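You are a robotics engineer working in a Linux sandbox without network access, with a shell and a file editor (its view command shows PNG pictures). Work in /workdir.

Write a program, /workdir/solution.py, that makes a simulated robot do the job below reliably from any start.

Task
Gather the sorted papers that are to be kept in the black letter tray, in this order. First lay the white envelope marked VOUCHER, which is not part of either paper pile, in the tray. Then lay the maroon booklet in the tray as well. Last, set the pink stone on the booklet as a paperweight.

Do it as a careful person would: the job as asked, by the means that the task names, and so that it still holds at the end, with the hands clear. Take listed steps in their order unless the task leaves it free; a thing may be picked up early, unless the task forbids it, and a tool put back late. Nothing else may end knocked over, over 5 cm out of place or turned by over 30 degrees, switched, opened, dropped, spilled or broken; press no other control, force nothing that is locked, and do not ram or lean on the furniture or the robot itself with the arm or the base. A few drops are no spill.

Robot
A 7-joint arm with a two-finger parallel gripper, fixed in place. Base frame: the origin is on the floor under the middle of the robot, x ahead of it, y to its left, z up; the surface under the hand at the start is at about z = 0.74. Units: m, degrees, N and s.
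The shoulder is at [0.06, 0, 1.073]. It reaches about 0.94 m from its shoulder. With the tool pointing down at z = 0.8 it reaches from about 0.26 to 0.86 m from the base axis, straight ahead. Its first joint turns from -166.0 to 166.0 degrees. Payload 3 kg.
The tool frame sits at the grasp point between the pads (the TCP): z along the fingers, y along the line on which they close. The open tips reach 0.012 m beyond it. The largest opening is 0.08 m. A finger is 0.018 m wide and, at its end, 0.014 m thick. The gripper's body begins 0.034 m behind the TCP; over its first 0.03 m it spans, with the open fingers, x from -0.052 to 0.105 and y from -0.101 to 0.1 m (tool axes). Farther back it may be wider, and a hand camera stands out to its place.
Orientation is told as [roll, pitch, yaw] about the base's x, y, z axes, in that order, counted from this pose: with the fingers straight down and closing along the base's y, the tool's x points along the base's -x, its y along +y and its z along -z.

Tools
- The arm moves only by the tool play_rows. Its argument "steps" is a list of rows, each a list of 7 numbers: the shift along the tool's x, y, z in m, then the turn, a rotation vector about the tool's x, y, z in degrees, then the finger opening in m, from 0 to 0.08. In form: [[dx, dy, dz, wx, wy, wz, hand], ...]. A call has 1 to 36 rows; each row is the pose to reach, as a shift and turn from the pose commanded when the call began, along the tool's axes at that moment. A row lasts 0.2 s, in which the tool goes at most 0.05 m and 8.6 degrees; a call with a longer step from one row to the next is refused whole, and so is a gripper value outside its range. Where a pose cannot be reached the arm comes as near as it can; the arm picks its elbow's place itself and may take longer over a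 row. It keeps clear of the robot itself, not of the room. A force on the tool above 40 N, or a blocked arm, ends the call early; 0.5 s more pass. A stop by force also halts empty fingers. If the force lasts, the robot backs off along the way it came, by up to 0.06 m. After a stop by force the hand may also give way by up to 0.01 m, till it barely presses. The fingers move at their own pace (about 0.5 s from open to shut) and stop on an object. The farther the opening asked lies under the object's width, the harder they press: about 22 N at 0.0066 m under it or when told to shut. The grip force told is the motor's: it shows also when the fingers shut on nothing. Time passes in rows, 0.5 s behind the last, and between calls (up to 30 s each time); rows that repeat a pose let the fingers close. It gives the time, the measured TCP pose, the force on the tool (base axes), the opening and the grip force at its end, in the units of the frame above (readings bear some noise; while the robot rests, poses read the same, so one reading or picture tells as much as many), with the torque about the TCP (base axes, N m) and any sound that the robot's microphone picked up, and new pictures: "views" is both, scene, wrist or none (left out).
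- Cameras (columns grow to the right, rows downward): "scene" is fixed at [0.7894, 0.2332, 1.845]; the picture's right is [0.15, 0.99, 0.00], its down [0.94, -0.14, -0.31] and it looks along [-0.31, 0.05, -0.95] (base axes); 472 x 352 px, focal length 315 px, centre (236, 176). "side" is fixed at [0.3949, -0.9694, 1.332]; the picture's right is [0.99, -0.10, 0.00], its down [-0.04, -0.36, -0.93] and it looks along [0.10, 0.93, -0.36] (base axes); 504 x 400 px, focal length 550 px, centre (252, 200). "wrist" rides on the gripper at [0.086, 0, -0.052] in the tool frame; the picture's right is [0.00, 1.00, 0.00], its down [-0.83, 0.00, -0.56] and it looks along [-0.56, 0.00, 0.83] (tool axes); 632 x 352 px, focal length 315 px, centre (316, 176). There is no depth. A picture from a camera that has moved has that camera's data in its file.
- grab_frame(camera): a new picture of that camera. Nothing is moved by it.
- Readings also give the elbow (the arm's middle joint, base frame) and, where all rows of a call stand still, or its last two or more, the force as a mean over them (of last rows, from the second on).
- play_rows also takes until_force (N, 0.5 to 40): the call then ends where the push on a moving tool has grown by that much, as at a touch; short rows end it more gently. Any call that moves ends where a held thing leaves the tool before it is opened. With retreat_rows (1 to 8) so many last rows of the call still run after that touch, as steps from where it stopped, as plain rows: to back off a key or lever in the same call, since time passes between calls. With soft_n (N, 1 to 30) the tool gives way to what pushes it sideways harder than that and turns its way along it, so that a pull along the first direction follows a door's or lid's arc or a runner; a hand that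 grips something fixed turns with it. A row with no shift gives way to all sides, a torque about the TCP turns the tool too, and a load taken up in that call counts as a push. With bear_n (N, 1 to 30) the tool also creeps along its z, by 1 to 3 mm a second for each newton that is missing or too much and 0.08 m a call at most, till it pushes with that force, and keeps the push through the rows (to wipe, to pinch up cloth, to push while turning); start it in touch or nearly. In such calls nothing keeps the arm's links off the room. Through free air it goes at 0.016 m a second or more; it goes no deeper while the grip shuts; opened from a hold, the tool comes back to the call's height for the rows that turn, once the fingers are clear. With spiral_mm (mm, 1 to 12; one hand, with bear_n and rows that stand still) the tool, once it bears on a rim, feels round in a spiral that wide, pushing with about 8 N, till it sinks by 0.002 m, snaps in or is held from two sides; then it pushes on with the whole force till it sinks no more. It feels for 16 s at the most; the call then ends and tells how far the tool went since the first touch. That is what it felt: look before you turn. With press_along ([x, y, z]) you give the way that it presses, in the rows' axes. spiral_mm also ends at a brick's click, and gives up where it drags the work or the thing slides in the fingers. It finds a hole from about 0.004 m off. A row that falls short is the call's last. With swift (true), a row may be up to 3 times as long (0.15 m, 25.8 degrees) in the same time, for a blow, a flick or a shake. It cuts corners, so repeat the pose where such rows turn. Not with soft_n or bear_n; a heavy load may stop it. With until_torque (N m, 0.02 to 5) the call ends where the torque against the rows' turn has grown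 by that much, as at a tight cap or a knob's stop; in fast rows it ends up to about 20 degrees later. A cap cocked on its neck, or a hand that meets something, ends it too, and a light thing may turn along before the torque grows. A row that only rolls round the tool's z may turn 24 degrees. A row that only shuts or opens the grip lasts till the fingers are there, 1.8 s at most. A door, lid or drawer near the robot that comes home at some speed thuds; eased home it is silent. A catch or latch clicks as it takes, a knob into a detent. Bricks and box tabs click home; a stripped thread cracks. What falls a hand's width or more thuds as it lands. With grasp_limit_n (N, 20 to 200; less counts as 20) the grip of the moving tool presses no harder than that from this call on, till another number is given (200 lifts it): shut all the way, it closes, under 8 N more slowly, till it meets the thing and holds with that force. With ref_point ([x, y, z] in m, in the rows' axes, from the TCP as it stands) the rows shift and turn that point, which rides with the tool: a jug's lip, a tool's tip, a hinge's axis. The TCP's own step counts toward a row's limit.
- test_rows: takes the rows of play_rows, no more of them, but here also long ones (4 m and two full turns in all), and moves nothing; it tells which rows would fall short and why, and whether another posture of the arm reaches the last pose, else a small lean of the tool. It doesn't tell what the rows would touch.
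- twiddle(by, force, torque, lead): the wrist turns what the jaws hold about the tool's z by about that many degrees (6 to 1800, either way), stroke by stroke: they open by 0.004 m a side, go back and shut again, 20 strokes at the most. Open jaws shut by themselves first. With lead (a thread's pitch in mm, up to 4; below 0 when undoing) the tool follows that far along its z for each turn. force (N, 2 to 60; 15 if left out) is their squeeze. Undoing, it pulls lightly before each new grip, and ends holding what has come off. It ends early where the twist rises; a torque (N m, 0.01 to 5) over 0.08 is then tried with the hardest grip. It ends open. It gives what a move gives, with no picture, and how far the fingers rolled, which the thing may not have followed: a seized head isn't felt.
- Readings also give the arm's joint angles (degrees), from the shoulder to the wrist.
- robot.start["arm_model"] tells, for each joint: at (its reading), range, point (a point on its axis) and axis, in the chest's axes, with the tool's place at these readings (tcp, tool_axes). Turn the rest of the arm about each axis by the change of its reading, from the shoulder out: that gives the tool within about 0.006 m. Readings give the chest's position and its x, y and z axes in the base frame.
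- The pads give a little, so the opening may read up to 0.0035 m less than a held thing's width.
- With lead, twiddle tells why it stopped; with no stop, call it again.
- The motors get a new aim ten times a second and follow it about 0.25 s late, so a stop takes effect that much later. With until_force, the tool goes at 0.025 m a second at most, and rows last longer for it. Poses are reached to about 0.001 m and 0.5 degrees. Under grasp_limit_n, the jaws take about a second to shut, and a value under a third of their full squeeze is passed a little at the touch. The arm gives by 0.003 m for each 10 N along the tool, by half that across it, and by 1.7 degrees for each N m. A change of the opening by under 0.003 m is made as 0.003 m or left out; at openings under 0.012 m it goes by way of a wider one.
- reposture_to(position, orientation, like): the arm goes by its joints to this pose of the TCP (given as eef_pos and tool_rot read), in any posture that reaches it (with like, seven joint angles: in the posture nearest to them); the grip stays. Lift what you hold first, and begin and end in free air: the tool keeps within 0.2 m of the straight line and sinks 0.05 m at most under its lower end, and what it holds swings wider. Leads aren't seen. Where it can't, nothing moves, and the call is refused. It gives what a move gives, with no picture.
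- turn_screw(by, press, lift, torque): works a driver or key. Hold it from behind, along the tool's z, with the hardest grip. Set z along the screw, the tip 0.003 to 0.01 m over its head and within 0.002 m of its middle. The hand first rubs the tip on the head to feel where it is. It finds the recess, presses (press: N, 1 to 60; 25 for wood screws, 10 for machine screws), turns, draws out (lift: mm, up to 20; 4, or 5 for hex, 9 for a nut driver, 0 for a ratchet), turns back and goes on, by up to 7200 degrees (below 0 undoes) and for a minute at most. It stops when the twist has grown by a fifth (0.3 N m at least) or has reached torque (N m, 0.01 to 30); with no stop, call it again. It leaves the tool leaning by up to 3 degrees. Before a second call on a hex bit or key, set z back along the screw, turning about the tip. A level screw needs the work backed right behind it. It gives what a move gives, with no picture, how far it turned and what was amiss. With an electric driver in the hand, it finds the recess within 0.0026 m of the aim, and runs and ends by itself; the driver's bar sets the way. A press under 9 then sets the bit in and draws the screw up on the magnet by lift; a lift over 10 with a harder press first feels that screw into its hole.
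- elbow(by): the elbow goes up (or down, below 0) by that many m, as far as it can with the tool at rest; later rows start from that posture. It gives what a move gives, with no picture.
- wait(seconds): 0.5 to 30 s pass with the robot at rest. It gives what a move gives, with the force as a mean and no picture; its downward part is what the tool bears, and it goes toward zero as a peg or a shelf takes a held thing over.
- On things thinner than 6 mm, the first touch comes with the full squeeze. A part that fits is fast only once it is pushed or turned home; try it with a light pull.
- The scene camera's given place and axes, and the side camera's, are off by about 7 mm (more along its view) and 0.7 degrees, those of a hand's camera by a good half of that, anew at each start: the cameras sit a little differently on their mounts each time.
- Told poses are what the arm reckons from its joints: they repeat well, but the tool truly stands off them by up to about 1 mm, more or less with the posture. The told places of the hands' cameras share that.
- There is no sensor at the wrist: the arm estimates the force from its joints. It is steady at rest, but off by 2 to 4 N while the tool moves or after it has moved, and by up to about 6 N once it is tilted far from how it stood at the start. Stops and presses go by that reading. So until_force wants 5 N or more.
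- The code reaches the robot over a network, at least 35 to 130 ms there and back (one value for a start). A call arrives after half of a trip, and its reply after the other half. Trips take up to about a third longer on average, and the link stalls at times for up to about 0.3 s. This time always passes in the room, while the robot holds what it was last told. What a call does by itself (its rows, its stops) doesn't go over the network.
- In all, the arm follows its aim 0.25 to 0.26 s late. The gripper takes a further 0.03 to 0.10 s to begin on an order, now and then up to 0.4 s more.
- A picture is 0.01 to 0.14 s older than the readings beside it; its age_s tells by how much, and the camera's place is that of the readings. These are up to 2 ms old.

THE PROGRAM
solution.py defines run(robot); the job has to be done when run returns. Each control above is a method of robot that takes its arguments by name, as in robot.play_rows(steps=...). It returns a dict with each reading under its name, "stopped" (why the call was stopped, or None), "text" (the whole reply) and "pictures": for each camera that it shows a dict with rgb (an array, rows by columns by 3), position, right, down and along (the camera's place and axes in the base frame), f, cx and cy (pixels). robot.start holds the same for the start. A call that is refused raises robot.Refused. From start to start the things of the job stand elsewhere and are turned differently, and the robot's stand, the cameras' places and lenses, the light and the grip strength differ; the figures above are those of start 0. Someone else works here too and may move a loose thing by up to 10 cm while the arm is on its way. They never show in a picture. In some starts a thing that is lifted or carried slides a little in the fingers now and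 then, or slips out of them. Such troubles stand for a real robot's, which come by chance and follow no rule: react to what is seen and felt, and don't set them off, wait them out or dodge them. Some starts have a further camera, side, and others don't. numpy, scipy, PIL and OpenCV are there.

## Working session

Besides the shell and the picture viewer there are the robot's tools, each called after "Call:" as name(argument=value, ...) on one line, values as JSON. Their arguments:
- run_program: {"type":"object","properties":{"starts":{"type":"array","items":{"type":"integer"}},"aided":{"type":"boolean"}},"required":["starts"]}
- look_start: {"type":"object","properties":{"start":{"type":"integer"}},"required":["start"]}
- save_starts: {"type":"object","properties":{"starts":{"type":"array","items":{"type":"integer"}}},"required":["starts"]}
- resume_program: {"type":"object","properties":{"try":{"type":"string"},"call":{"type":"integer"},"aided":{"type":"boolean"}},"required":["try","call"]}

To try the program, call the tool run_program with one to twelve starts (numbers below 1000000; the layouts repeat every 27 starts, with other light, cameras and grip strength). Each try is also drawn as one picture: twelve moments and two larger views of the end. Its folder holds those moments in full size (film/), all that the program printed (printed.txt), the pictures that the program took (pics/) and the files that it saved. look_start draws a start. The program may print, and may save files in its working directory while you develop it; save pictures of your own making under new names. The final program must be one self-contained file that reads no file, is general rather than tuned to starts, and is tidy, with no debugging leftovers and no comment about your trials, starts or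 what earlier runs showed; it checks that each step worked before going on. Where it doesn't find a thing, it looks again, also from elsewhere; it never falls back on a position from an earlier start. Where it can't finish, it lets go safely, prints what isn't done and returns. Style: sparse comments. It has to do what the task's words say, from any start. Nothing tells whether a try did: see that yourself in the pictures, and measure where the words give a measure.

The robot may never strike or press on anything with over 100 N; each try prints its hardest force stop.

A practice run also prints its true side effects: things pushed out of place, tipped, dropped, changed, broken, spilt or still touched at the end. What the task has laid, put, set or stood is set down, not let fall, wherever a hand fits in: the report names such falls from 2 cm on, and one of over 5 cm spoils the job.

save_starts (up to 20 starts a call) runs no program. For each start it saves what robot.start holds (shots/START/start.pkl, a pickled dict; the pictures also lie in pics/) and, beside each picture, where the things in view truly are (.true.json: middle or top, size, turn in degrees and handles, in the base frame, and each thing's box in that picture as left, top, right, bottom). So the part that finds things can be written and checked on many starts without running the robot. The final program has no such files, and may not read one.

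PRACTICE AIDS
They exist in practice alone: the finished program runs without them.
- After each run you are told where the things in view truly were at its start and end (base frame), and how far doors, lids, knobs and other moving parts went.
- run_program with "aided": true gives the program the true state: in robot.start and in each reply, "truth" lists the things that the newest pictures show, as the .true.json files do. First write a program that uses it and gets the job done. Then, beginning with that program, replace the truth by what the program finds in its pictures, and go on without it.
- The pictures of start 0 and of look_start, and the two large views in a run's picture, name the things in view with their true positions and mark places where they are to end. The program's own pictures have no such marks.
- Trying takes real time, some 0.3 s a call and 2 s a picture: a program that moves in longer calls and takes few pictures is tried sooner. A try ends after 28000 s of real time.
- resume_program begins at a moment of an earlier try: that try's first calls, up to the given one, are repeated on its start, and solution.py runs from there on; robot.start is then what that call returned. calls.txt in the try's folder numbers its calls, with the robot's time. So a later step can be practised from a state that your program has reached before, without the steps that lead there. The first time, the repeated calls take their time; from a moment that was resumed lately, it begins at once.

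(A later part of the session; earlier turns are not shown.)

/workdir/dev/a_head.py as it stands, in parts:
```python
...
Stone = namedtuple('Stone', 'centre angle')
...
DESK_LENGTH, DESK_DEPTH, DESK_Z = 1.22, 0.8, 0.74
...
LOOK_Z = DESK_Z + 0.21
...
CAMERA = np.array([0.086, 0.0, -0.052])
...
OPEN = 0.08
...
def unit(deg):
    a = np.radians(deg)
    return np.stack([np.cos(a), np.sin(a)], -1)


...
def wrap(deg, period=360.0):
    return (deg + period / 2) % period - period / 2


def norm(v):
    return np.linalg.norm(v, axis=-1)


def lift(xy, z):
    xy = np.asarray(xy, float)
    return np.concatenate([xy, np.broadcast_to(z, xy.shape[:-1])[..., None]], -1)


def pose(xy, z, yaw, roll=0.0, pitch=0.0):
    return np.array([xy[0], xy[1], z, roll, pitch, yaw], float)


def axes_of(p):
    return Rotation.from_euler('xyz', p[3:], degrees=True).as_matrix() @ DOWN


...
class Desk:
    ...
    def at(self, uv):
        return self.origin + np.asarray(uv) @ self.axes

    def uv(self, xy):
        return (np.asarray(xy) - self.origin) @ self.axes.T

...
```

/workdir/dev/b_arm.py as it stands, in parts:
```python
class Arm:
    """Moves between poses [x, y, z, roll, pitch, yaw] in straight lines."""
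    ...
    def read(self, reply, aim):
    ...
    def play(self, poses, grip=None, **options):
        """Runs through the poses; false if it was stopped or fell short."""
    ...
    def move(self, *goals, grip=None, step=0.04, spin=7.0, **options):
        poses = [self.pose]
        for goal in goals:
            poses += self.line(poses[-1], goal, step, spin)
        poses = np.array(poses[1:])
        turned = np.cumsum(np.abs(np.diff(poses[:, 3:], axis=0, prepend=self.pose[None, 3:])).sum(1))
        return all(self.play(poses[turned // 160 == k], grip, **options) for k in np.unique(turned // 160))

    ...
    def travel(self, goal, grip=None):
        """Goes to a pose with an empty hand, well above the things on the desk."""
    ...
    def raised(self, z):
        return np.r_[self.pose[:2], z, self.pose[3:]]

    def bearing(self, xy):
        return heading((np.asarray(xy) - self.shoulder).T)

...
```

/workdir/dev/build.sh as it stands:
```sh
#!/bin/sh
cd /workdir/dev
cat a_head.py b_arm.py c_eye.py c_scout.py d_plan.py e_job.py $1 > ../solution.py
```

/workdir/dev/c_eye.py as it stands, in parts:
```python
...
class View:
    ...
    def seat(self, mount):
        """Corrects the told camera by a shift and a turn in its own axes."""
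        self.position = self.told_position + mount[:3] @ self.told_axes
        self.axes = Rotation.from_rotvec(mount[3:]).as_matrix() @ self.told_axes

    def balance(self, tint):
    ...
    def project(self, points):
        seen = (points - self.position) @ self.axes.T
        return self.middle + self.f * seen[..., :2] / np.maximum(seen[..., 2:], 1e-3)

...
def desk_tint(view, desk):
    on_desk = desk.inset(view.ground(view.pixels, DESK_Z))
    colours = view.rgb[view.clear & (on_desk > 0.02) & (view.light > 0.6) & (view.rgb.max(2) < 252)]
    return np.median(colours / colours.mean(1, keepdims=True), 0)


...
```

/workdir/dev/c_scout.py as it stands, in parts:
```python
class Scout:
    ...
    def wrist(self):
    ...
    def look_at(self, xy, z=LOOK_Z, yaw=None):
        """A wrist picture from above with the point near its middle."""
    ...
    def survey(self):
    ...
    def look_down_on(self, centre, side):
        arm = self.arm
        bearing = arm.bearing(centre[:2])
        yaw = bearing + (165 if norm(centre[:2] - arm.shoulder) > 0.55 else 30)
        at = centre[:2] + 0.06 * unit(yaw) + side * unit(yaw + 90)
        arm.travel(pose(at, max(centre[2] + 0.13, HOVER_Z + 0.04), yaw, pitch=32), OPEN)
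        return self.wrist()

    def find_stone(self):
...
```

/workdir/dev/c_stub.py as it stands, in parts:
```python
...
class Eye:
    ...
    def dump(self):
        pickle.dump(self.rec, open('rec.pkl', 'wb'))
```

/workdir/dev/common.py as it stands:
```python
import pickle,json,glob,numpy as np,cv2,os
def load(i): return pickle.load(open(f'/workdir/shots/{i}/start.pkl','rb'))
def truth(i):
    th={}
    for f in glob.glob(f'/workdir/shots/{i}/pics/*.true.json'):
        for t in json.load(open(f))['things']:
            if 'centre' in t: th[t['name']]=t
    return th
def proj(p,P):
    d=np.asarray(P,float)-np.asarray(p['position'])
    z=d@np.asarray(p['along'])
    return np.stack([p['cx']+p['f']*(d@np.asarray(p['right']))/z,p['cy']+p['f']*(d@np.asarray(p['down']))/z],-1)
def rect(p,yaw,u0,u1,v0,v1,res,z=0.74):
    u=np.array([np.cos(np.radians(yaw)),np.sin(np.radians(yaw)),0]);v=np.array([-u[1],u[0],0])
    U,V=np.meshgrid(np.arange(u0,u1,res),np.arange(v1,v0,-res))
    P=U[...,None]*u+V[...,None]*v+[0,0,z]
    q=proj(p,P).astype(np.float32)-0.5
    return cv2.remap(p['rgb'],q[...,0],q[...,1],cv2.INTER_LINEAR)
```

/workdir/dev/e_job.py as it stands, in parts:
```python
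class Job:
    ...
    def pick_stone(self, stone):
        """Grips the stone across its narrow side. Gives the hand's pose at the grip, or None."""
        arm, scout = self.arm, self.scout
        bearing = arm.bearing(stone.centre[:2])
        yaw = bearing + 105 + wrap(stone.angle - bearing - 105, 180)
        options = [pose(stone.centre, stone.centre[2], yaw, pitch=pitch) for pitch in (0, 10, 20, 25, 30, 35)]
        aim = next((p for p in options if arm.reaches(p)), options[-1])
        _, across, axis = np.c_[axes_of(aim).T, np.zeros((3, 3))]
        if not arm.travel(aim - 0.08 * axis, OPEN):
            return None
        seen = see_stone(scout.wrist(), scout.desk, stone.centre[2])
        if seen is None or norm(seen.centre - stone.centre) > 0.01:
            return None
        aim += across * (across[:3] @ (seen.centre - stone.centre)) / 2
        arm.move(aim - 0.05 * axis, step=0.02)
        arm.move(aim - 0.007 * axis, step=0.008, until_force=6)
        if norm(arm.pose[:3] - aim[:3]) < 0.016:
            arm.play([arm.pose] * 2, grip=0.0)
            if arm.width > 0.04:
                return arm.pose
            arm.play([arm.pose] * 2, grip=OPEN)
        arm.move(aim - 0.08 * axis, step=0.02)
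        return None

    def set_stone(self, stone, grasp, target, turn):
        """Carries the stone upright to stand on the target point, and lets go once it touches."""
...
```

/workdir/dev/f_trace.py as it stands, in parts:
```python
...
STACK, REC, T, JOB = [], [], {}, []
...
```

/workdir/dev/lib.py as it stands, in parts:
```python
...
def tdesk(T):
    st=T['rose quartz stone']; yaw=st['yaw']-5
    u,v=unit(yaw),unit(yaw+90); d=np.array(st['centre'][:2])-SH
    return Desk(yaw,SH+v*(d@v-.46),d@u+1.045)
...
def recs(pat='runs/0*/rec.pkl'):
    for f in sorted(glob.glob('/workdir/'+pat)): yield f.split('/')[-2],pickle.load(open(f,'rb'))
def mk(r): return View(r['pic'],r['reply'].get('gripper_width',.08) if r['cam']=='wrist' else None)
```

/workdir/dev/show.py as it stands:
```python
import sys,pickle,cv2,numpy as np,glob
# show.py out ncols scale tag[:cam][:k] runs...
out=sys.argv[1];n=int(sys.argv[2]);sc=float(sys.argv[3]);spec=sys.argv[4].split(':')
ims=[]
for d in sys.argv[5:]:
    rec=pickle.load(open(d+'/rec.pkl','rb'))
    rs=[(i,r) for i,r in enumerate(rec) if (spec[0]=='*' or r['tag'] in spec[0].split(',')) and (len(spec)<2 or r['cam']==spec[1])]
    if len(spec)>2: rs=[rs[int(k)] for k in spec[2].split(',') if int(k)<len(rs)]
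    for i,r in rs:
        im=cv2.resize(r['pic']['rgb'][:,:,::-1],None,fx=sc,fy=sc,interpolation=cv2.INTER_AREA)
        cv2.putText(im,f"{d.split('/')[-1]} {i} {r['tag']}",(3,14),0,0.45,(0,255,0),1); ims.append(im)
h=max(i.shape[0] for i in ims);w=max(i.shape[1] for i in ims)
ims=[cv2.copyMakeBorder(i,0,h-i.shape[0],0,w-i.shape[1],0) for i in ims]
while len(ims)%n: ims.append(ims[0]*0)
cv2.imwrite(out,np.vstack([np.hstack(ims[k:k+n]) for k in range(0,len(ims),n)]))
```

Call:
run_program(starts=[60], aided=true)

```text
start 60: the program ran to its end; ended at 56 s after 39 calls; force stops 0; side effects: rose quartz was dropped, not set down; rose quartz stone was let fall 9 cm into its place; picture: runs/015_start60/film.png
truly, at the start (base frame, m): voucher envelope middle [0.801, -0.077, 0.741], turned -26.0 degrees; letter tray top [0.341, 0.337, 0.744], turned 131.0 degrees; maroon booklet middle [0.528, 0.059, 0.742], turned 78.0 degrees; rose quartz stone middle [0.347, 0.782, 0.803], turned -40.0 degrees; letter tray middle [0.341, 0.337, 0.772], turned 131.0 degrees
truly, at the end (base frame, m): voucher envelope middle [0.801, -0.077, 0.741], turned -26.0 degrees; letter tray top [0.341, 0.337, 0.744], turned 131.0 degrees; maroon booklet middle [0.528, 0.054, 0.742], turned 76.0 degrees; rose quartz stone middle [0.563, 0.079, 0.772], turned -128.0 degrees; letter tray middle [0.341, 0.337, 0.772], turned 131.0 degrees; green highlighter cap middle [0.959, 0.189, 0.847], turned -118.0 degrees; teal marker cap middle [0.972, 0.226, 0.857], turned -119.0 degrees; black pen middle [0.971, 0.188, 0.803], turned -145.0 degrees
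truly, parts that move: button of the front black pen slides from 0 (shut) to 6 (open) mm: -0 at the start, -0 to -0 on the way, -0 at the end; top pages of the notebook turns from 0 (shut) to 178 (open) degrees: -0 at the start, -0 to -0 on the way, -0 at the end; near louvred closet door turns from 0 (shut) to 75 (open) degrees: 0 at the start, 0 to 0 on the way, 0 at the end
{'name': 'rose quartz stone', 'centre': [0.347, 0.782, 0.803], 'size': [0.066, 0.089, 0.057], 'yaw': -40.0, 'tilt': 0, 'foot_top_z': [0.775, 0.832]}
26.4 [-0.7, -0.3, 0.7]
26.5 [1.3, -1.0, -6.5] [0.15, 0.21, 0.11]
False
```

```bash
cd /workdir; cat > dev/x_stone.py <<'E'

def true_stone():
    t = T['rose quartz stone']; return Stone(np.array(t['centre']), t['yaw'] + 90.0)
def grab(arm, aim):
    axis = np.r_[axes_of(aim)[:, 2], 0, 0, 0]
    arm.travel(aim - 0.08 * axis, OPEN); arm.move(aim - 0.03 * axis, step=0.02); arm.move(aim, step=0.008, until_force=6)
    arm.play([arm.pose] * 2, grip=0.0); print('grab', arm.pose - aim, arm.width)
def do(self):
    JOB.append(self)
    arm, scout, robot = self.arm, self.scout, self.arm.robot
    scout.survey()
    desk = scout.desk
    stone = true_stone()
    yaw = 180 + wrap(stone.angle - 180, 180)
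    grab(arm, pose(stone.centre, stone.centre[2] + 0.001, yaw))
    print(self.set_stone(stone, arm.pose, lift(desk.at([0.62, 0.06]), DESK_Z), True))
    arm.travel(arm.raised(LOOK_Z))
    for k in range(3):
        scout.wrist(); stone = true_stone(); print(T['rose quartz stone'])
        STACK.append('hull')
        for az in (-30, -10, 10, 30):
            yaw = desk.yaw + az - 20
            p = pose([0, 0], 0, yaw, 90); A = axes_of(p); look = A @ [-0.56, 0, 0.83]
            p[:3] = stone.centre - 0.2 * look - A @ CAMERA + [0, 0, 0.0]
            if az == -30: arm.move(np.r_[p[:2], p[2] + 0.16, 45, 0, yaw]); 
            print(arm.move(p), desk.uv(p[:2])); scout.wrist()
        STACK.pop()
        arm.move(np.r_[p[:2], p[2] + 0.16, 45, 0, yaw])
        STACK.append('hull')
        for yaw in (-60, 0, 60, 120): scout.look_at(stone.centre[:2], DESK_Z + 0.16, yaw)
        scout.look_down_on(stone.centre, 0.0)
        STACK.pop()
        yaw = 20 + wrap(stone.angle - 20, 180)
        grab(arm, pose(stone.centre, stone.centre[2] + 0.001, yaw))
        arm.move(arm.raised(arm.pose[2] + 0.01), step=0.01); arm.move(arm.pose + [0, 0, 0, 0, 0, 60]); arm.move(arm.raised(arm.pose[2] - 0.01), step=0.01)
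        arm.play([arm.pose] * 3, grip=OPEN); arm.move(arm.raised(LOOK_Z))
Job.do = do
E
dev/build.sh "f_trace.py x_stone.py"
```

```text
(no output)
```

Call:
run_program(starts=[58], aided=true)

```text
start 58: the program ran to its end; ended at 220 s after 147 calls; force stops 9, the hardest at 59 N; side effects: none; picture: runs/016_start58/film.png
truly, at the start (base frame, m): voucher envelope middle [0.367, -0.534, 0.741], turned 81.0 degrees; letter tray top [0.445, 0.044, 0.744], turned 99.0 degrees; maroon booklet middle [0.31, -0.305, 0.742], turned -153.0 degrees; rose quartz stone middle [0.698, 0.307, 0.803], turned -85.0 degrees; letter tray middle [0.445, 0.044, 0.773], turned 99.0 degrees
truly, at the end (base frame, m): voucher envelope middle [0.369, -0.532, 0.741], turned 81.0 degrees; letter tray top [0.445, 0.044, 0.744], turned 99.0 degrees; maroon booklet middle [0.31, -0.305, 0.742], turned -153.0 degrees; rose quartz stone middle [0.301, -0.623, 0.77], turned 11.0 degrees; brown paper bag middle [0.33, -0.925, 0.885]; button of the front black pen middle [0.702, -0.579, 0.867], slid to -0.0 (shut 0.0, open 0.006); green highlighter cap middle [0.711, -0.545, 0.847], turned -163.0 degrees; black pen middle [0.719, -0.554, 0.803], turned 170.0 degrees
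truly, parts that move: button of the front black pen slides from 0 (shut) to 6 (open) mm: -0 at the start, -0 to -0 on the way, -0 at the end; top pages of the notebook turns from 0 (shut) to 178 (open) degrees: -0 at the start, -0 to -0 on the way, -0 at the end; near louvred closet door turns from 0 (shut) to 75 (open) degrees: 0 at the start, 0 to 0 on the way, 0 at the end
grab [0. 0. 0. 0. 0. 0.] 0.0643
True
{'name': 'rose quartz stone', 'centre': [0.3, -0.623, 0.77], 'size': [0.066, 0.089, 0.057], 'yaw': -165.0, 'tilt': 2, 'foot_top_z': [0.739, 0.8]}
False [0.518 0.008]
False [ 0.543 -0.024]
False [ 0.577 -0.046]
True [ 0.616 -0.055]
grab [ 0.     0.    -0.001  0.     0.     0.   ] 0.0645
{'name': 'rose quartz stone', 'centre': [0.302, -0.622, 0.77], 'size': [0.066, 0.089, 0.057], 'yaw': -105.0, 'tilt': 3, 'foot_top_z': [0.739, 0.8]}
False [0.517 0.01 ]
False [ 0.542 -0.022]
False [ 0.576 -0.044]
True [ 0.615 -0.053]
grab [ 0.001 -0.    -0.     0.     0.     0.   ] 0.0648
{'name': 'rose quartz stone', 'centre': [0.302, -0.623, 0.77], 'size': [0.066, 0.089, 0.057], 'yaw': -48.0, 'tilt': 2, 'foot_top_z': [0.739, 0.8]}
False [0.518 0.01 ]
False [ 0.543 -0.022]
False [ 0.577 -0.044]
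True [ 0.616 -0.053]
grab [ 0.     0.    -0.001  0.     0.     0.   ] 0.0645
```

```bash
cd /workdir; cat dev/lib.py; python3 dev/show.py /tmp/m.png 5 0.45 hull runs/016_start58
```

```text
import pickle,glob,sys,time,numpy as np
np.set_printoptions(suppress=True,linewidth=200,precision=3)
sys.path.insert(0,'/workdir/dev')
from common import load,truth
exec(open('/workdir/dev/a_head.py').read()+open('/workdir/dev/c_eye.py').read())
SH=np.array([.06,0.])
def tdesk(T):
    st=T['rose quartz stone']; yaw=st['yaw']-5
    u,v=unit(yaw),unit(yaw+90); d=np.array(st['centre'][:2])-SH
    return Desk(yaw,SH+v*(d@v-.46),d@u+1.045)
def tspot(T,n):
    if n=='tray': return Spot(np.array(T['traytop']['top'][:2]),T['traytop']['yaw']+90)
    t=T[{'envelope':'voucher envelope','booklet':'maroon booklet','tray':'letter tray'}[n]]
    return Spot(np.array(t['centre'][:2]),t['yaw']+(0 if n=='envelope' else 90))
def recs(pat='runs/0*/rec.pkl'):
    for f in sorted(glob.glob('/workdir/'+pat)): yield f.split('/')[-2],pickle.load(open(f,'rb'))
def mk(r): return View(r['pic'],r['reply'].get('gripper_width',.08) if r['cam']=='wrist' else None)
```

View /tmp/m.png

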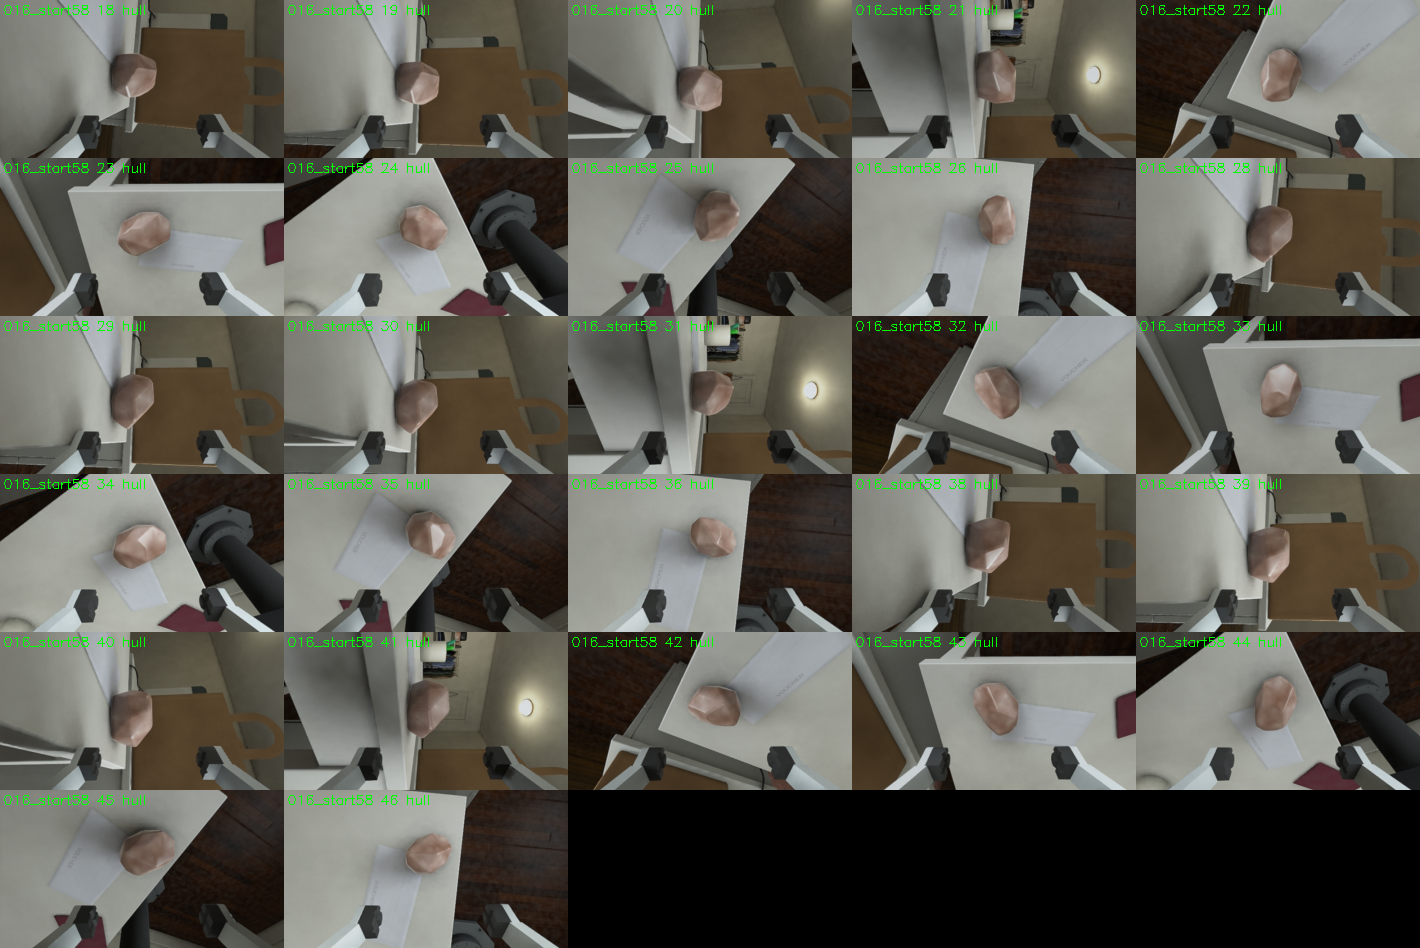

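```bash
cd /workdir; cat > dev/hull.py <<'E'
from lib import *
rec=pickle.load(open('/workdir/runs/016_start58/rec.pkl','rb'))
g=np.stack(np.meshgrid(np.arange(-50,51),np.arange(-40,41),np.arange(-34,35),indexing='ij'),-1)/1000
miss=np.zeros(g.shape[:3]); ims=[]
for r in rec:
    if r['tag']!='hull': continue
    v=mk(r); v.seat(r['mount']); v.balance(np.array([1.03,1.02,0.95]))
    t=r['T']['rose quartz stone']; R=Rotation.from_euler('z',t['yaw']+90,degrees=True).as_matrix()
    P=g@R.T+t['centre']; px=v.project(P)
    c=v.project(np.array(t['centre'])); rad=v.f*0.052/norm(v.position-t['centre'])
    m=np.zeros(v.rgb.shape[:2],np.uint8); d=norm(v.pixels-c)
    m[d<rad]=cv2.GC_PR_BGD; m[(d<rad)&(v.red>0.1)&(v.red+v.blue>0.0)&(v.light>.2)]=cv2.GC_PR_FGD; m[d<rad*.42]=cv2.GC_FGD
    cv2.grabCut(r['pic']['rgb'].copy(),m,None,np.zeros((1,65)),np.zeros((1,65)),3,cv2.GC_INIT_WITH_MASK)
    m=(m&1); cs=max(cv2.findContours(m,0,1)[0],key=cv2.contourArea); h=cv2.convexHull(cs); m[:]=0; cv2.fillConvexPoly(m,h,1)
    im=r['pic']['rgb'][:,:,::-1].copy(); cv2.polylines(im,[h],True,(0,255,0)); ims.append(cv2.getRectSubPix(im,(170,170),tuple(map(float,c))))
    miss+=1-ndimage.map_coordinates(m.astype(float),np.moveaxis(px[...,::-1],-1,0),order=1)
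occ=(miss<1.6)&(g[...,2]>-.0287); np.save('/tmp/occ.npy',occ)
p=g[occ]; print('vol',occ.sum()/1e3,'com',p.mean(0)*1000,p.min(0)*1000,p.max(0)*1000)
y=np.where(occ,g[...,1],np.nan)*1000
import warnings; warnings.simplefilter('ignore')
for name,a in (('ymax',np.nanmax(y,1)),('ymin',np.nanmin(y,1))):
    print(name,'x=',list(range(-24,25,4)))
    for z in range(20,-21,-4): print('z=%3d'%z,' '.join('%4.0f'%a[50+x,34+z] for x in range(-24,25,4)))
while len(ims)%9: ims.append(ims[0]*0)
cv2.imwrite('/tmp/m.png',np.vstack([np.hstack(ims[k:k+9]) for k in range(0,len(ims),9)]))
E
cd dev; python3 hull.py
```

```text
vol 179.356 com [ 2.736  0.338 -3.644] [-42. -31. -28.] [42. 32. 27.]
ymax x= [-24, -20, -16, -12, -8, -4, 0, 4, 8, 12, 16, 20, 24]
z= 20  nan  nan   15   16   18   19   20   20   21   22   22   21   20
z= 16   11   16   18   20   21   22   22   23   24   24   24   23   22
z= 12   17   20   22   23   24   25   26   26   26   26   26   25   23
z=  8   20   23   25   26   27   27   27   28   28   28   27   26   24
z=  4   23   25   27   28   29   29   29   29   29   29   29   27   24
z=  0   25   27   29   30   30   31   31   31   30   30   30   28   25
z= -4   25   28   29   31   31   31   31   31   31   31   30   28   26
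z= -8   25   28   30   31   31   31   31   31   32   31   30   28   25
z=-12   25   28   30   30   31   31   31   31   31   30   29   26   25
z=-16   24   28   30   30   31   31   31   30   30   29   28   25   24
z=-20   23   27   29   30   30   30   30   29   29   28   27   25   22
ymin x= [-24, -20, -16, -12, -8, -4, 0, 4, 8, 12, 16, 20, 24]
z= 20  nan  nan    2   -6  -13  -17  -19  -20  -22  -23  -24  -24  -23
z= 16   10    0   -7  -14  -19  -21  -23  -24  -25  -26  -26  -25  -24
z= 12    0   -9  -16  -21  -23  -24  -26  -27  -28  -28  -27  -26  -24
z=  8  -10  -17  -22  -25  -26  -28  -29  -29  -29  -28  -27  -26  -25
z=  4  -17  -23  -25  -27  -28  -30  -30  -31  -30  -29  -28  -27  -26
z=  0  -24  -25  -27  -28  -30  -30  -31  -31  -30  -29  -29  -28  -27
z= -4  -25  -27  -28  -29  -30  -31  -31  -31  -31  -30  -29  -28  -27
z= -8  -26  -27  -28  -29  -30  -30  -31  -31  -31  -30  -29  -28  -27
z=-12  -25  -26  -27  -28  -29  -30  -30  -30  -29  -28  -28  -27  -25
z=-16  -24  -25  -26  -27  -28  -29  -29  -29  -28  -27  -26  -25  -24
z=-20  -23  -24  -25  -26  -27  -28  -28  -28  -27  -26  -25  -24  -23
```

View /tmp/m.png

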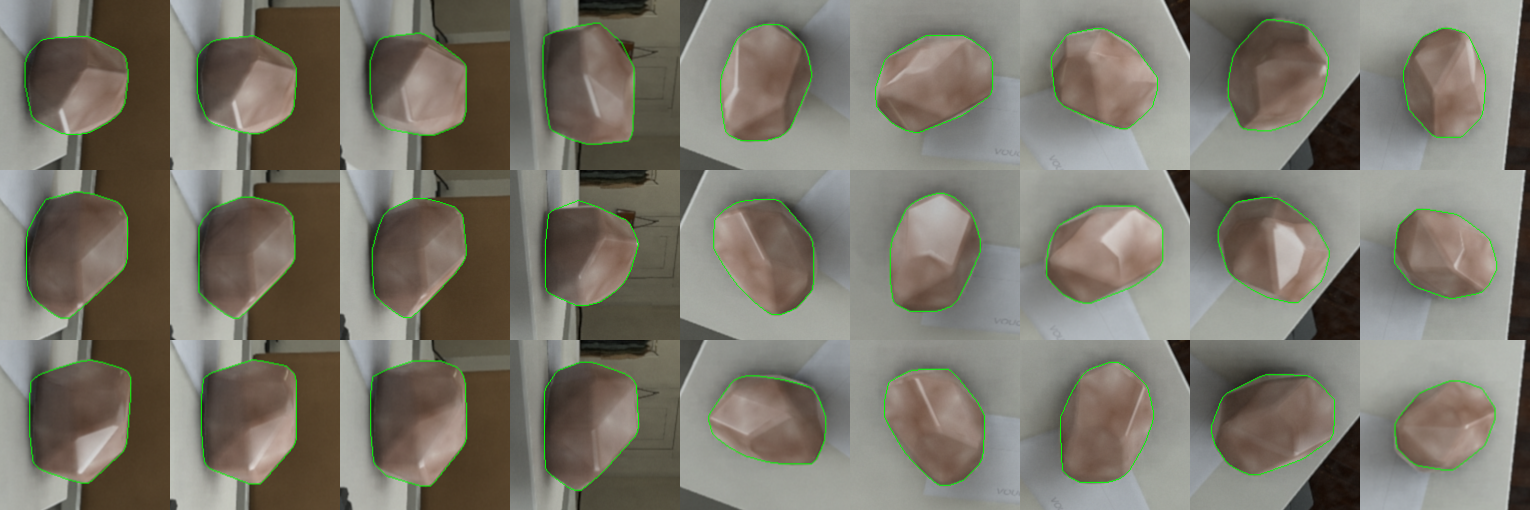

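```bash
cd /workdir; python3 - <<'E'
p='dev/e_job.py'; s=open(p).read()
old=s[s.index("        arm.move(aim - 0.05 * axis, step=0.02)"):s.index("            arm.play([arm.pose] * 2, grip=0.0)\n            if arm.width > 0.04")]
s=s.replace(old,"""        arm.move(aim - 0.05 * axis, step=0.02)
        if not arm.move(aim + 0.007 * axis, step=0.005, until_force=6):
            arm.move(arm.pose - 0.002 * axis)
        if (arm.pose - aim) @ axis > -0.008:
""")
open(p,'w').write(s)
E
cat > dev/x_stone.py <<'E'

def true_stone():
    t = T['rose quartz stone']; return Stone(np.array(t['centre']), t['yaw'] + 90.0)
def do(self):
    JOB.append(self)
    arm, scout, robot = self.arm, self.scout, self.arm.robot
    scout.survey()
    for k in range(3):
        stone = scout.find_stone(); t0 = true_stone()
        grasp = self.pick_stone(stone)
        if grasp is None: print('none', arm.stopped); continue
        t1 = true_stone(); out = [f'pitch {grasp[4]:.0f} tcp-c', ((grasp[:3] - t0.centre) * 1000).round(), 'shift', ((t1.centre - t0.centre) * 1000).round(), 'w', arm.width, robot.last['grasp_force']]
        up = grasp + np.r_[-0.03 * unit(arm.bearing(grasp[:2])), 0.05, 0, 0, 0]
        arm.move(up, step=0.015)
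        for j in range(2):
            out += ['|', ((true_stone().centre - t1.centre - arm.pose[:3] + grasp[:3]) * 1000).round(), T['rose quartz stone']['tilt'], arm.width]
            if not j: arm.play([up + np.r_[a * unit(arm.bearing(grasp[:2])), b, 0, 0, 0] for a, b in [(-.03, .03), (0, 0)] * 8])
        print(*out)
        arm.move(grasp + [0, 0, .01, 0, 0, 0], step=0.015); arm.move(grasp - [0, 0, .005, 0, 0, 0], step=0.005, until_force=6)
        arm.play([arm.pose] * 3, grip=OPEN)
        arm.move(arm.pose - 0.07 * np.r_[axes_of(arm.pose)[:, 2], 0, 0, 0], step=0.015)
Job.do = do
E
dev/build.sh "f_trace.py x_stone.py"
```

```text
(no output)
```

Call:
run_program(starts=[58,59,60,61], aided=true)

```text
start 58: the program ran to its end; ended at 110 s after 79 calls; force stops 0; side effects: none; picture: runs/017_start58/film.png
truly, at the start (base frame, m): voucher envelope middle [0.367, -0.534, 0.741], turned 81.0 degrees; letter tray top [0.445, 0.044, 0.744], turned 99.0 degrees; maroon booklet middle [0.31, -0.305, 0.742], turned -153.0 degrees; rose quartz stone middle [0.698, 0.307, 0.803], turned -85.0 degrees; letter tray middle [0.445, 0.044, 0.773], turned 99.0 degrees
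truly, at the end (base frame, m): voucher envelope middle [0.367, -0.534, 0.741], turned 81.0 degrees; letter tray top [0.445, 0.044, 0.744], turned 99.0 degrees; maroon booklet middle [0.31, -0.305, 0.742], turned -153.0 degrees; rose quartz stone middle [0.706, 0.304, 0.803], turned -99.0 degrees; navy box lid middle [0.626, 0.366, 0.759], turned -92.0 degrees; dried starfish middle [0.634, 0.394, 0.783], turned -42.0 degrees; labelled envelope middle [0.817, 0.327, 0.741], turned -99.0 degrees; note sheet middle [0.678, 0.137, 0.74], its own corners [[0.63, 0.213, 0.74], [0.589, 0.122, 0.74], [0.726, 0.061, 0.74], [0.767, 0.152, 0.74]], 100% lying open; black pen middle [0.925, 0.33, 0.769], turned -66.0 degrees; large white envelope middle [0.896, 0.402, 0.74], turned -91.0 degrees; top pages of the notebook middle [0.966, 0.311, 0.762], turned to -0.0 degrees (shut 0.0, open 178.0); spiral notebook middle [0.967, 0.305, 0.754], turned -85.0 degrees; near louvred closet door middle [0.895, 0.529, 1.021], turned to 0.0 degrees (shut 0.0, open 75.0); car tax envelope middle [0.91, 0.003, 0.745], turned -5.0 degrees; phone bill envelope middle [0.909, -0.004, 0.757], turned -3.0 degrees; letter tray middle [0.445, 0.044, 0.773], turned 99.0 degrees
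truly, parts that move: button of the front black pen slides from 0 (shut) to 6 (open) mm: -0 at the start, -0 to -0 on the way, -0 at the end; top pages of the notebook turns from 0 (shut) to 178 (open) degrees: -0 at the start, -0 to -0 on the way, -0 at the end; near louvred closet door turns from 0 (shut) to 75 (open) degrees: 0 at the start, 0 to 0 on the way, 0 at the end
pitch 0 tcp-c [ 2. -1. -5.] shift [ 0. -1.  0.] w 0.0645 35.9 | [1. 0. 1.] 0 0.0645 | [ 3.  1. -3.] 6 0.0635
pitch 0 tcp-c [ 2.  0. -4.] shift [0. 0. 0.] w 0.0651 36.6 | [0. 0. 1.] 0 0.0651 | [3. 0. 0.] 1 0.0643
pitch 0 tcp-c [ 1. -2. -4.] shift [ 0. -2.  0.] w 0.0648 35.7 | [-1.  1.  0.] 0 0.0648 | [ 2.  1. -1.] 2 0.0637

start 59: the program ran to its end; ended at 98 s after 82 calls; force stops 0; side effects: none; picture: runs/017_start59/film.png
truly, at the start (base frame, m): voucher envelope middle [0.669, -0.138, 0.741], turned 53.0 degrees; letter tray top [0.334, 0.355, 0.744], turned 142.0 degrees; maroon booklet middle [0.556, 0.021, 0.742], turned -139.0 degrees; rose quartz stone middle [0.312, 0.746, 0.803], turned -40.0 degrees; letter tray middle [0.334, 0.355, 0.773], turned 142.0 degrees; note sheet middle [0.418, 0.612, 0.74], its own corners [[0.33, 0.632, 0.74], [0.366, 0.538, 0.74], [0.506, 0.592, 0.74], [0.47, 0.685, 0.74]], 100% lying open
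truly, at the end (base frame, m): voucher envelope middle [0.669, -0.138, 0.741], turned 53.0 degrees; letter tray top [0.334, 0.355, 0.744], turned 142.0 degrees; maroon booklet middle [0.556, 0.021, 0.742], turned -139.0 degrees; rose quartz stone middle [0.318, 0.746, 0.803], turned -49.0 degrees; navy box lid middle [0.219, 0.737, 0.759], turned -47.0 degrees; dried starfish middle [0.205, 0.762, 0.783], turned 3.0 degrees; navy keepsake box middle [0.219, 0.737, 0.755], turned -47.0 degrees; labelled envelope middle [0.382, 0.845, 0.741], turned -54.0 degrees; note sheet middle [0.418, 0.612, 0.74], its own corners [[0.33, 0.632, 0.74], [0.366, 0.538, 0.74], [0.506, 0.592, 0.74], [0.47, 0.685, 0.74]], 100% lying open; black pen middle [0.455, 0.923, 0.769], turned -21.0 degrees; large white envelope middle [0.384, 0.953, 0.74], turned -46.0 degrees; top pages of the notebook middle [0.498, 0.939, 0.762], turned to -0.0 degrees (shut 0.0, open 178.0); spiral notebook middle [0.503, 0.935, 0.754], turned -40.0 degrees; red cord middle [0.438, 1.015, 0.742]; near louvred closet door middle [0.294, 1.042, 1.021], turned to 0.0 degrees (shut 0.0, open 75.0); car tax envelope middle [0.677, 0.682, 0.745], turned 40.0 degrees
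truly, parts that move: button of the front black pen slides from 0 (shut) to 6 (open) mm: -0 at the start, -0 to -0 on the way, -0 at the end; top pages of the notebook turns from 0 (shut) to 178 (open) degrees: -0 at the start, -0 to -0 on the way, -0 at the end; near louvred closet door turns from 0 (shut) to 75 (open) degrees: 0 at the start, 0 to 0 on the way, 0 at the end
pitch 10 tcp-c [ 3.  2. -1.] shift [ 1. -1.  0.] w 0.0662 32.1 | [-0. -0.  0.] 0 0.0662 | [ 0.  0. -2.] 3 0.0659
pitch 10 tcp-c [ 3.  1. -3.] shift [ 1. -1.  0.] w 0.0659 32.7 | [0. 0. 0.] 0 0.0659 | [0. 1. 0.] 0 0.0652
pitch 10 tcp-c [ 3.  1. -2.] shift [ 1. -1.  0.] w 0.0659 32.1 | [-1.  0.  0.] 1 0.0659 | [ 1.  2. -0.] 1 0.0648

start 60: the program ran to its end; ended at 102 s after 74 calls; force stops 0; side effects: none; picture: runs/017_start60/film.png
truly, at the start (base frame, m): voucher envelope middle [0.801, -0.077, 0.741], turned -26.0 degrees; letter tray top [0.341, 0.337, 0.744], turned 131.0 degrees; maroon booklet middle [0.528, 0.059, 0.742], turned 78.0 degrees; rose quartz stone middle [0.347, 0.782, 0.803], turned -40.0 degrees; letter tray middle [0.341, 0.337, 0.772], turned 131.0 degrees
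truly, at the end (base frame, m): voucher envelope middle [0.801, -0.077, 0.741], turned -26.0 degrees; letter tray top [0.341, 0.337, 0.744], turned 131.0 degrees; maroon booklet middle [0.528, 0.059, 0.742], turned 78.0 degrees; rose quartz stone middle [0.355, 0.784, 0.803], turned -55.0 degrees; navy box lid middle [0.254, 0.772, 0.759], turned -47.0 degrees; dried starfish middle [0.24, 0.797, 0.783], turned 3.0 degrees; labelled envelope middle [0.417, 0.88, 0.741], turned -54.0 degrees; note sheet middle [0.453, 0.647, 0.74], its own corners [[0.365, 0.667, 0.74], [0.401, 0.574, 0.74], [0.541, 0.627, 0.74], [0.505, 0.721, 0.74]], 100% lying open; large white envelope middle [0.419, 0.989, 0.74], turned -46.0 degrees; black pen middle [0.491, 0.958, 0.769], turned -21.0 degrees; top pages of the notebook middle [0.534, 0.974, 0.762], turned to -0.0 degrees (shut 0.0, open 178.0); spiral notebook middle [0.538, 0.97, 0.754], turned -40.0 degrees; near louvred closet door middle [0.329, 1.078, 1.021], turned to 0.0 degrees (shut 0.0, open 75.0); car tax envelope middle [0.712, 0.717, 0.745], turned 40.0 degrees; phone bill envelope middle [0.716, 0.711, 0.757], turned 42.0 degrees; stapled bank statement middle [0.724, 0.692, 0.74], turned 129.0 degrees
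truly, parts that move: button of the front black pen slides from 0 (shut) to 6 (open) mm: -0 at the start, -0 to -0 on the way, -0 at the end; top pages of the notebook turns from 0 (shut) to 178 (open) degrees: -0 at the start, -0 to -0 on the way, -0 at the end; near louvred closet door turns from 0 (shut) to 75 (open) degrees: 0 at the start, 0 to 0 on the way, 0 at the end
pitch 25 tcp-c [ 3.  3. -1.] shift [ 1. -1.  0.] w 0.0655 27.1 | [0. 0. 0.] 0 0.0655 | [1. 2. 0.] 1 0.0646
pitch 25 tcp-c [3. 2. 0.] shift [ 1. -1.  0.] w 0.0655 26.7 | [0. 0. 1.] 0 0.0655 | [0. 0. 0.] 2 0.0651
pitch 25 tcp-c [ 3.  2. -2.] shift [ 0. -1.  0.] w 0.0658 27.1 | [ 1. -0. -0.] 0 0.0658 | [ 3.  2. -1.] 3 0.0642

start 61: the program ran to its end; ended at 104 s after 77 calls; force stops 1, the hardest at 48 N; side effects: none; picture: runs/017_start61/film.png
truly, at the start (base frame, m): voucher envelope middle [0.762, -0.074, 0.741], turned 132.0 degrees; letter tray top [0.324, 0.39, 0.744], turned 35.0 degrees; maroon booklet middle [0.53, 0.192, 0.742], turned 135.0 degrees; rose quartz stone middle [0.312, 0.817, 0.803], turned -40.0 degrees; letter tray middle [0.324, 0.39, 0.772], turned 35.0 degrees
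truly, at the end (base frame, m): voucher envelope middle [0.762, -0.074, 0.741], turned 132.0 degrees; letter tray top [0.324, 0.39, 0.744], turned 35.0 degrees; maroon booklet middle [0.53, 0.192, 0.742], turned 135.0 degrees; rose quartz stone middle [0.32, 0.808, 0.803], turned -51.0 degrees; navy box lid middle [0.219, 0.808, 0.759], turned -47.0 degrees; dried starfish middle [0.205, 0.834, 0.783], turned 3.0 degrees; navy keepsake box middle [0.219, 0.808, 0.755], turned -47.0 degrees; labelled envelope middle [0.381, 0.916, 0.741], turned -54.0 degrees; note sheet middle [0.418, 0.683, 0.74], its own corners [[0.33, 0.702, 0.74], [0.366, 0.609, 0.74], [0.506, 0.663, 0.74], [0.47, 0.756, 0.74]], 100% lying open; large white envelope middle [0.384, 1.024, 0.74], turned -46.0 degrees; black pen middle [0.455, 0.994, 0.769], turned -21.0 degrees; top pages of the notebook middle [0.498, 1.01, 0.762], turned to -0.0 degrees (shut 0.0, open 178.0); near louvred closet door middle [0.294, 1.113, 1.021], turned to 0.0 degrees (shut 0.0, open 75.0); spiral notebook middle [0.503, 1.006, 0.754], turned -40.0 degrees; red cord middle [0.438, 1.085, 0.742]; car tax envelope middle [0.676, 0.752, 0.745], turned 40.0 degrees
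truly, parts that move: top pages of the notebook turns from 0 (shut) to 178 (open) degrees: -0 at the start, -0 to -0 on the way, -0 at the end; near louvred closet door turns from 0 (shut) to 75 (open) degrees: 0 at the start, 0 to 0 on the way, 0 at the end
pitch 35 tcp-c [ 4.  4. -4.] shift [1. 1. 0.] w 0.0652 22.5 | [ 0.  0. -0.] 1 0.0652 | [ 1.  2. -1.] 2 0.0644
pitch 35 tcp-c [ 4.  3. -3.] shift [0. 0. 0.] w 0.0656 23.5 | [ 1. -0.  0.] 0 0.0652 | [ 1. -0. -0.] 0 0.0652
pitch 35 tcp-c [ 4.  3. -3.] shift [ 0. -1.  0.] w 0.0656 22.7 | [  7.  12. -49.] 0 0.0 | [  6.  12. -49.] 0 0.0
```

```bash
cd /workdir; tail -12 runs/017_start61/log.txt | cut -c1-200; cd dev; cat > t_ang.py <<'E'
from lib import *
occ=np.load('/tmp/occ.npy'); g=np.stack(np.meshgrid(np.arange(-50,51),np.arange(-40,41),np.arange(-34,35),indexing='ij'),-1)
p=g[occ&(g[...,2]>-14)&(g[...,2]<6)][:,:2]-[3,0]
for a in range(-25,26,5):
    q=p@unit(np.array([a,a+90.])).T; n=np.abs(q[:,0])<9
    print(a,np.ptp(q[:,1]).round(1),np.ptp(q[n,1]).round(1), 'contacts x',q[q[:,1]>q[:,1].max()-.5,0].mean().round(),q[q[:,1]<q[:,1].min()+.5,0].mean().round())
E
python3 t_ang.py
```

```text
 find_stone -> [-0.402  0.461] 88 err [1.1 0.7 2.2] -3.6 pics 2 #48
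 pick_stone [-0.402  0.461] 88 -> [  0.319   0.823   0.8     0.     35.    222.387] w 0.0656 q [  82.   73.  -16.   54.  -14.   26. -130.] #54
 ~ stone [-0.008 -0.029  0.049] 0 z 0.852 tilt 0 #55
 ~ stone [ 0.011  0.03  -0.04 ] 0 z 0.813 tilt 0 #57
 ~ stone [-0.001  0.001 -0.009] 0 z 0.804 tilt 0 #58
 find_stone -> [-0.401  0.462] 86 err [1.1 0.  2.9] -4.8 pics 2 #65
 pick_stone [-0.401  0.462] 86 -> [  0.32    0.824   0.8     0.     35.    221.186] w 0.0656 q [  82.   74.  -15.   52.  -16.   28. -128.] #71
 ~ stone [-0.002 -0.016  0.   ] -6 z 0.803 tilt 0 #72
 STOP #72 stopped in row 4: the held thing left the tool; the commanded pose is now the measured one
 ~ stone [0.003 0.006 0.   ] 0 z 0.803 tilt 0 #74
 STOP #74 stopped in row 4: the force on the tool passed its limit at 48 N (the readings are from after the stop); the commanded pose is now the measured one
 ~ stone [ 0.003 -0.002  0.   ] -1 z 0.803 tilt 0 #76
-25 68.6 67.8 contacts x 1.0 -14.0
-20 67.2 66.6 contacts x 1.0 -15.0
-15 65.8 65.5 contacts x 4.0 -13.0
-10 64.5 64.5 contacts x 4.0 -6.0
-5 63.9 63.9 contacts x 7.0 -2.0
0 63.0 63.0 contacts x 5.0 -1.0
5 63.7 63.2 contacts x -10.0 0.0
10 64.9 64.5 contacts x -10.0 2.0
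15 66.1 66.0 contacts x -9.0 8.0
20 68.0 67.5 contacts x -8.0 10.0
25 69.8 69.3 contacts x -7.0 10.0
```

```bash
cd /workdir; sed -n 66,76p runs/017_start61/calls.txt; cat > dev/x_lift.py <<'E'

def run(robot):
    print({k: robot.start[k] for k in ('eef_pos', 'tool_rot', 'gripper_width', 'grasp_force', 'contact_force')})
    arm = Arm(robot); arm.grip = 0.0
    for k in range(8):
        p = arm.pose + np.r_[-0.003 * unit(70), 0.005, 0, 0, 0]
        axes = axes_of(arm.pose)
        r = robot.play_rows(steps=[[*((p[:3] - arm.pose[:3]) @ axes), 0, 0, 0, 0.0]], views='wrist'); arm.read(r, p)
        t = [t for t in r['truth'] if 'quartz' in t['name']]
        print(r['eef_pos'], r['gripper_width'], r['grasp_force'], r['contact_force'], t and (t[0]['centre'], t[0]['yaw'], t[0]['tilt']), r['stopped'])
E
dev/build.sh x_lift.py
```

```text
66 84.0 s play_rows
67 85.5 s play_rows
68 85.6 s grab_frame
69 86.6 s play_rows
70 89.6 s play_rows
71 91.5 s play_rows
72 93.0 s play_rows
73 97.5 s play_rows
74 98.9 s play_rows
75 99.9 s play_rows
76 102.2 s play_rows
```

Call:
resume_program(try="017_start61", call=71, aided=true)

```text
start 61: the program ran to its end; ended at 99 s after 8 calls; force stops 0; side effects: none; picture: runs/018_start61/film.png
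truly, at the start (base frame, m): voucher envelope middle [0.762, -0.074, 0.741], turned 132.0 degrees; letter tray top [0.324, 0.39, 0.744], turned 35.0 degrees; maroon booklet middle [0.53, 0.192, 0.742], turned 135.0 degrees; rose quartz stone middle [0.312, 0.817, 0.803], turned -40.0 degrees; letter tray middle [0.324, 0.39, 0.772], turned 35.0 degrees
truly, at the end (base frame, m): voucher envelope middle [0.762, -0.074, 0.741], turned 132.0 degrees; letter tray top [0.324, 0.39, 0.744], turned 35.0 degrees; maroon booklet middle [0.53, 0.192, 0.742], turned 135.0 degrees; rose quartz stone middle [0.315, 0.806, 0.803], turned -55.0 degrees; navy box lid middle [0.219, 0.808, 0.759], turned -47.0 degrees; dried starfish middle [0.205, 0.833, 0.783], turned 3.0 degrees; navy keepsake box middle [0.219, 0.808, 0.755], turned -47.0 degrees; labelled envelope middle [0.381, 0.916, 0.741], turned -54.0 degrees; note sheet middle [0.418, 0.683, 0.74], its own corners [[0.33, 0.702, 0.74], [0.366, 0.609, 0.74], [0.506, 0.663, 0.74], [0.47, 0.756, 0.74]], 100% lying open; large white envelope middle [0.384, 1.024, 0.74], turned -46.0 degrees; black pen middle [0.455, 0.994, 0.769], turned -21.0 degrees; top pages of the notebook middle [0.498, 1.01, 0.762], turned to -0.0 degrees (shut 0.0, open 178.0); spiral notebook middle [0.503, 1.006, 0.754], turned -40.0 degrees; red cord middle [0.438, 1.085, 0.742]; near louvred closet door middle [0.294, 1.113, 1.021], turned to 0.0 degrees (shut 0.0, open 75.0); car tax envelope middle [0.676, 0.752, 0.745], turned 40.0 degrees
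truly, parts that move: top pages of the notebook turns from 0 (shut) to 178 (open) degrees: -0 at the start, -0 to -0 on the way, -0 at the end; near louvred closet door turns from 0 (shut) to 75 (open) degrees: 0 at the start, 0 to 0 on the way, 0 at the end
{'eef_pos': [0.3198, 0.8241, 0.8002], 'tool_rot': [0.2, 35.0, -138.6], 'gripper_width': 0.0656, 'grasp_force': 22.5, 'contact_force': [1.3, -0.4, -1.3]}
[0.3187, 0.8209, 0.8029] 0.0656 23.2 [2.5, 0.3, -5.2] ([0.315, 0.817, 0.806], -44.0, 0) None
[0.3176, 0.8183, 0.8095] 0.0656 23.1 [1.6, 0.4, -6.1] ([0.314, 0.814, 0.813], -44.0, 0) None
[0.3167, 0.8155, 0.8143] 0.0656 23.5 [2.9, 1.6, -6.3] ([0.313, 0.812, 0.817], -44.0, 0) None
[0.3155, 0.8125, 0.8207] 0.0624 15.1 [1.6, 0.8, -0.4] ([0.312, 0.811, 0.803], -56.0, 0) None
[0.3148, 0.8094, 0.8256] 0.0596 22.2 [3.0, 0.7, -3.0] ([0.31, 0.807, 0.804], -56.0, 1) None
[0.3123, 0.8103, 0.8464] 0.0 6.8 [1.0, 0.8, 9.8] ([0.314, 0.807, 0.803], -55.0, 1) None
[0.3118, 0.8099, 0.8468] 0.0 17.4 [0.8, 0.6, -1.6] ([0.315, 0.806, 0.803], -54.0, 0) stopped in row 1: the held thing left the tool; the commanded pose is now the measured one
[0.3116, 0.8072, 0.8506] 0.0 17.7 [2.9, 1.7, -2.1] ([0.315, 0.806, 0.803], -55.0, 0) None
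```

```bash
cd /workdir/dev; cat > t_model.py <<'E'
from lib import *
from scipy.spatial import ConvexHull
def outline_px(view,c):
    pink = (view.red > 0.1) & (view.red < 0.5) & (view.red + view.blue > 0.03) & (view.light > 0.25)
    pink = ndimage.median_filter(pink & view.clear, 3)
    size = 2 * int(max(0.004 * view.f / norm(view.position - c), 1)) + 1
    pink |= ndimage.binary_fill_holes(pink) & (view.red < 0.3) & (view.light > 0.5)
    pink = cv2.morphologyEx(pink.astype(np.uint8), cv2.MORPH_OPEN, cv2.getStructuringElement(cv2.MORPH_ELLIPSE, (size, size)))
    cs=[k for k in cv2.findContours(pink, 0, 2)[0] if cv2.pointPolygonTest(cv2.convexHull(k),tuple(map(float,view.project(c))),False)>0]
    return cv2.convexHull(max(cs,key=cv2.contourArea))[:,0] if cs else None
def planes(view,hull):
    d=unit(np.arange(0,360,10)); n=lift(d,-((hull-view.middle)@d.T).max(0)/view.f)@view.axes; n/=norm(n)[:,None]
    return n,n@view.position
if __name__=='__main__':
    data=[];ims=[]
    for name,rec in recs('runs/01[2467]_*/rec.pkl'):
        tint=None
        for i,r in enumerate(rec):
            if r['cam']!='wrist' or 'rose quartz stone' not in r['T']: continue
            t=r['T']['rose quartz stone']
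            if r['tag']=='survey' and t['centre'][2]>.8: tv=mk(r); tint=desk_tint(tv,tdesk(r['T']))
            late=t['centre'][2]<.79
            if tint is None or not (r['tag'] in ('find_stone','pick_stone','hull') or late): continue
            v=mk(r); v.seat(r['mount']); v.balance(tint); c=np.array(t['centre']); px=v.project(c)
            if not (60<px[0]<570 and 50<px[1]<260): continue
            h=outline_px(v,c)
            if h is None or h.min()<2: continue
            data.append(dict(name=name,i=i,tag=r['tag'],t=t,pl=planes(v,h),dist=norm(v.position-c),pos=v.position))
            im=r['pic']['rgb'][:,:,::-1].copy(); cv2.polylines(im,[h],True,(0,255,0)); ims.append(cv2.getRectSubPix(im,(150,150),tuple(map(float,px))))
    pickle.dump(data,open('/tmp/stone.pkl','wb')); print(len(data))
    ims=ims[::max(1,len(ims)//60)][:60]
    cv2.imwrite('/tmp/m.png',np.vstack([np.hstack(ims[k:k+10]) for k in range(0,60,10)]))
E
python3 t_model.py
```

```text
238
```

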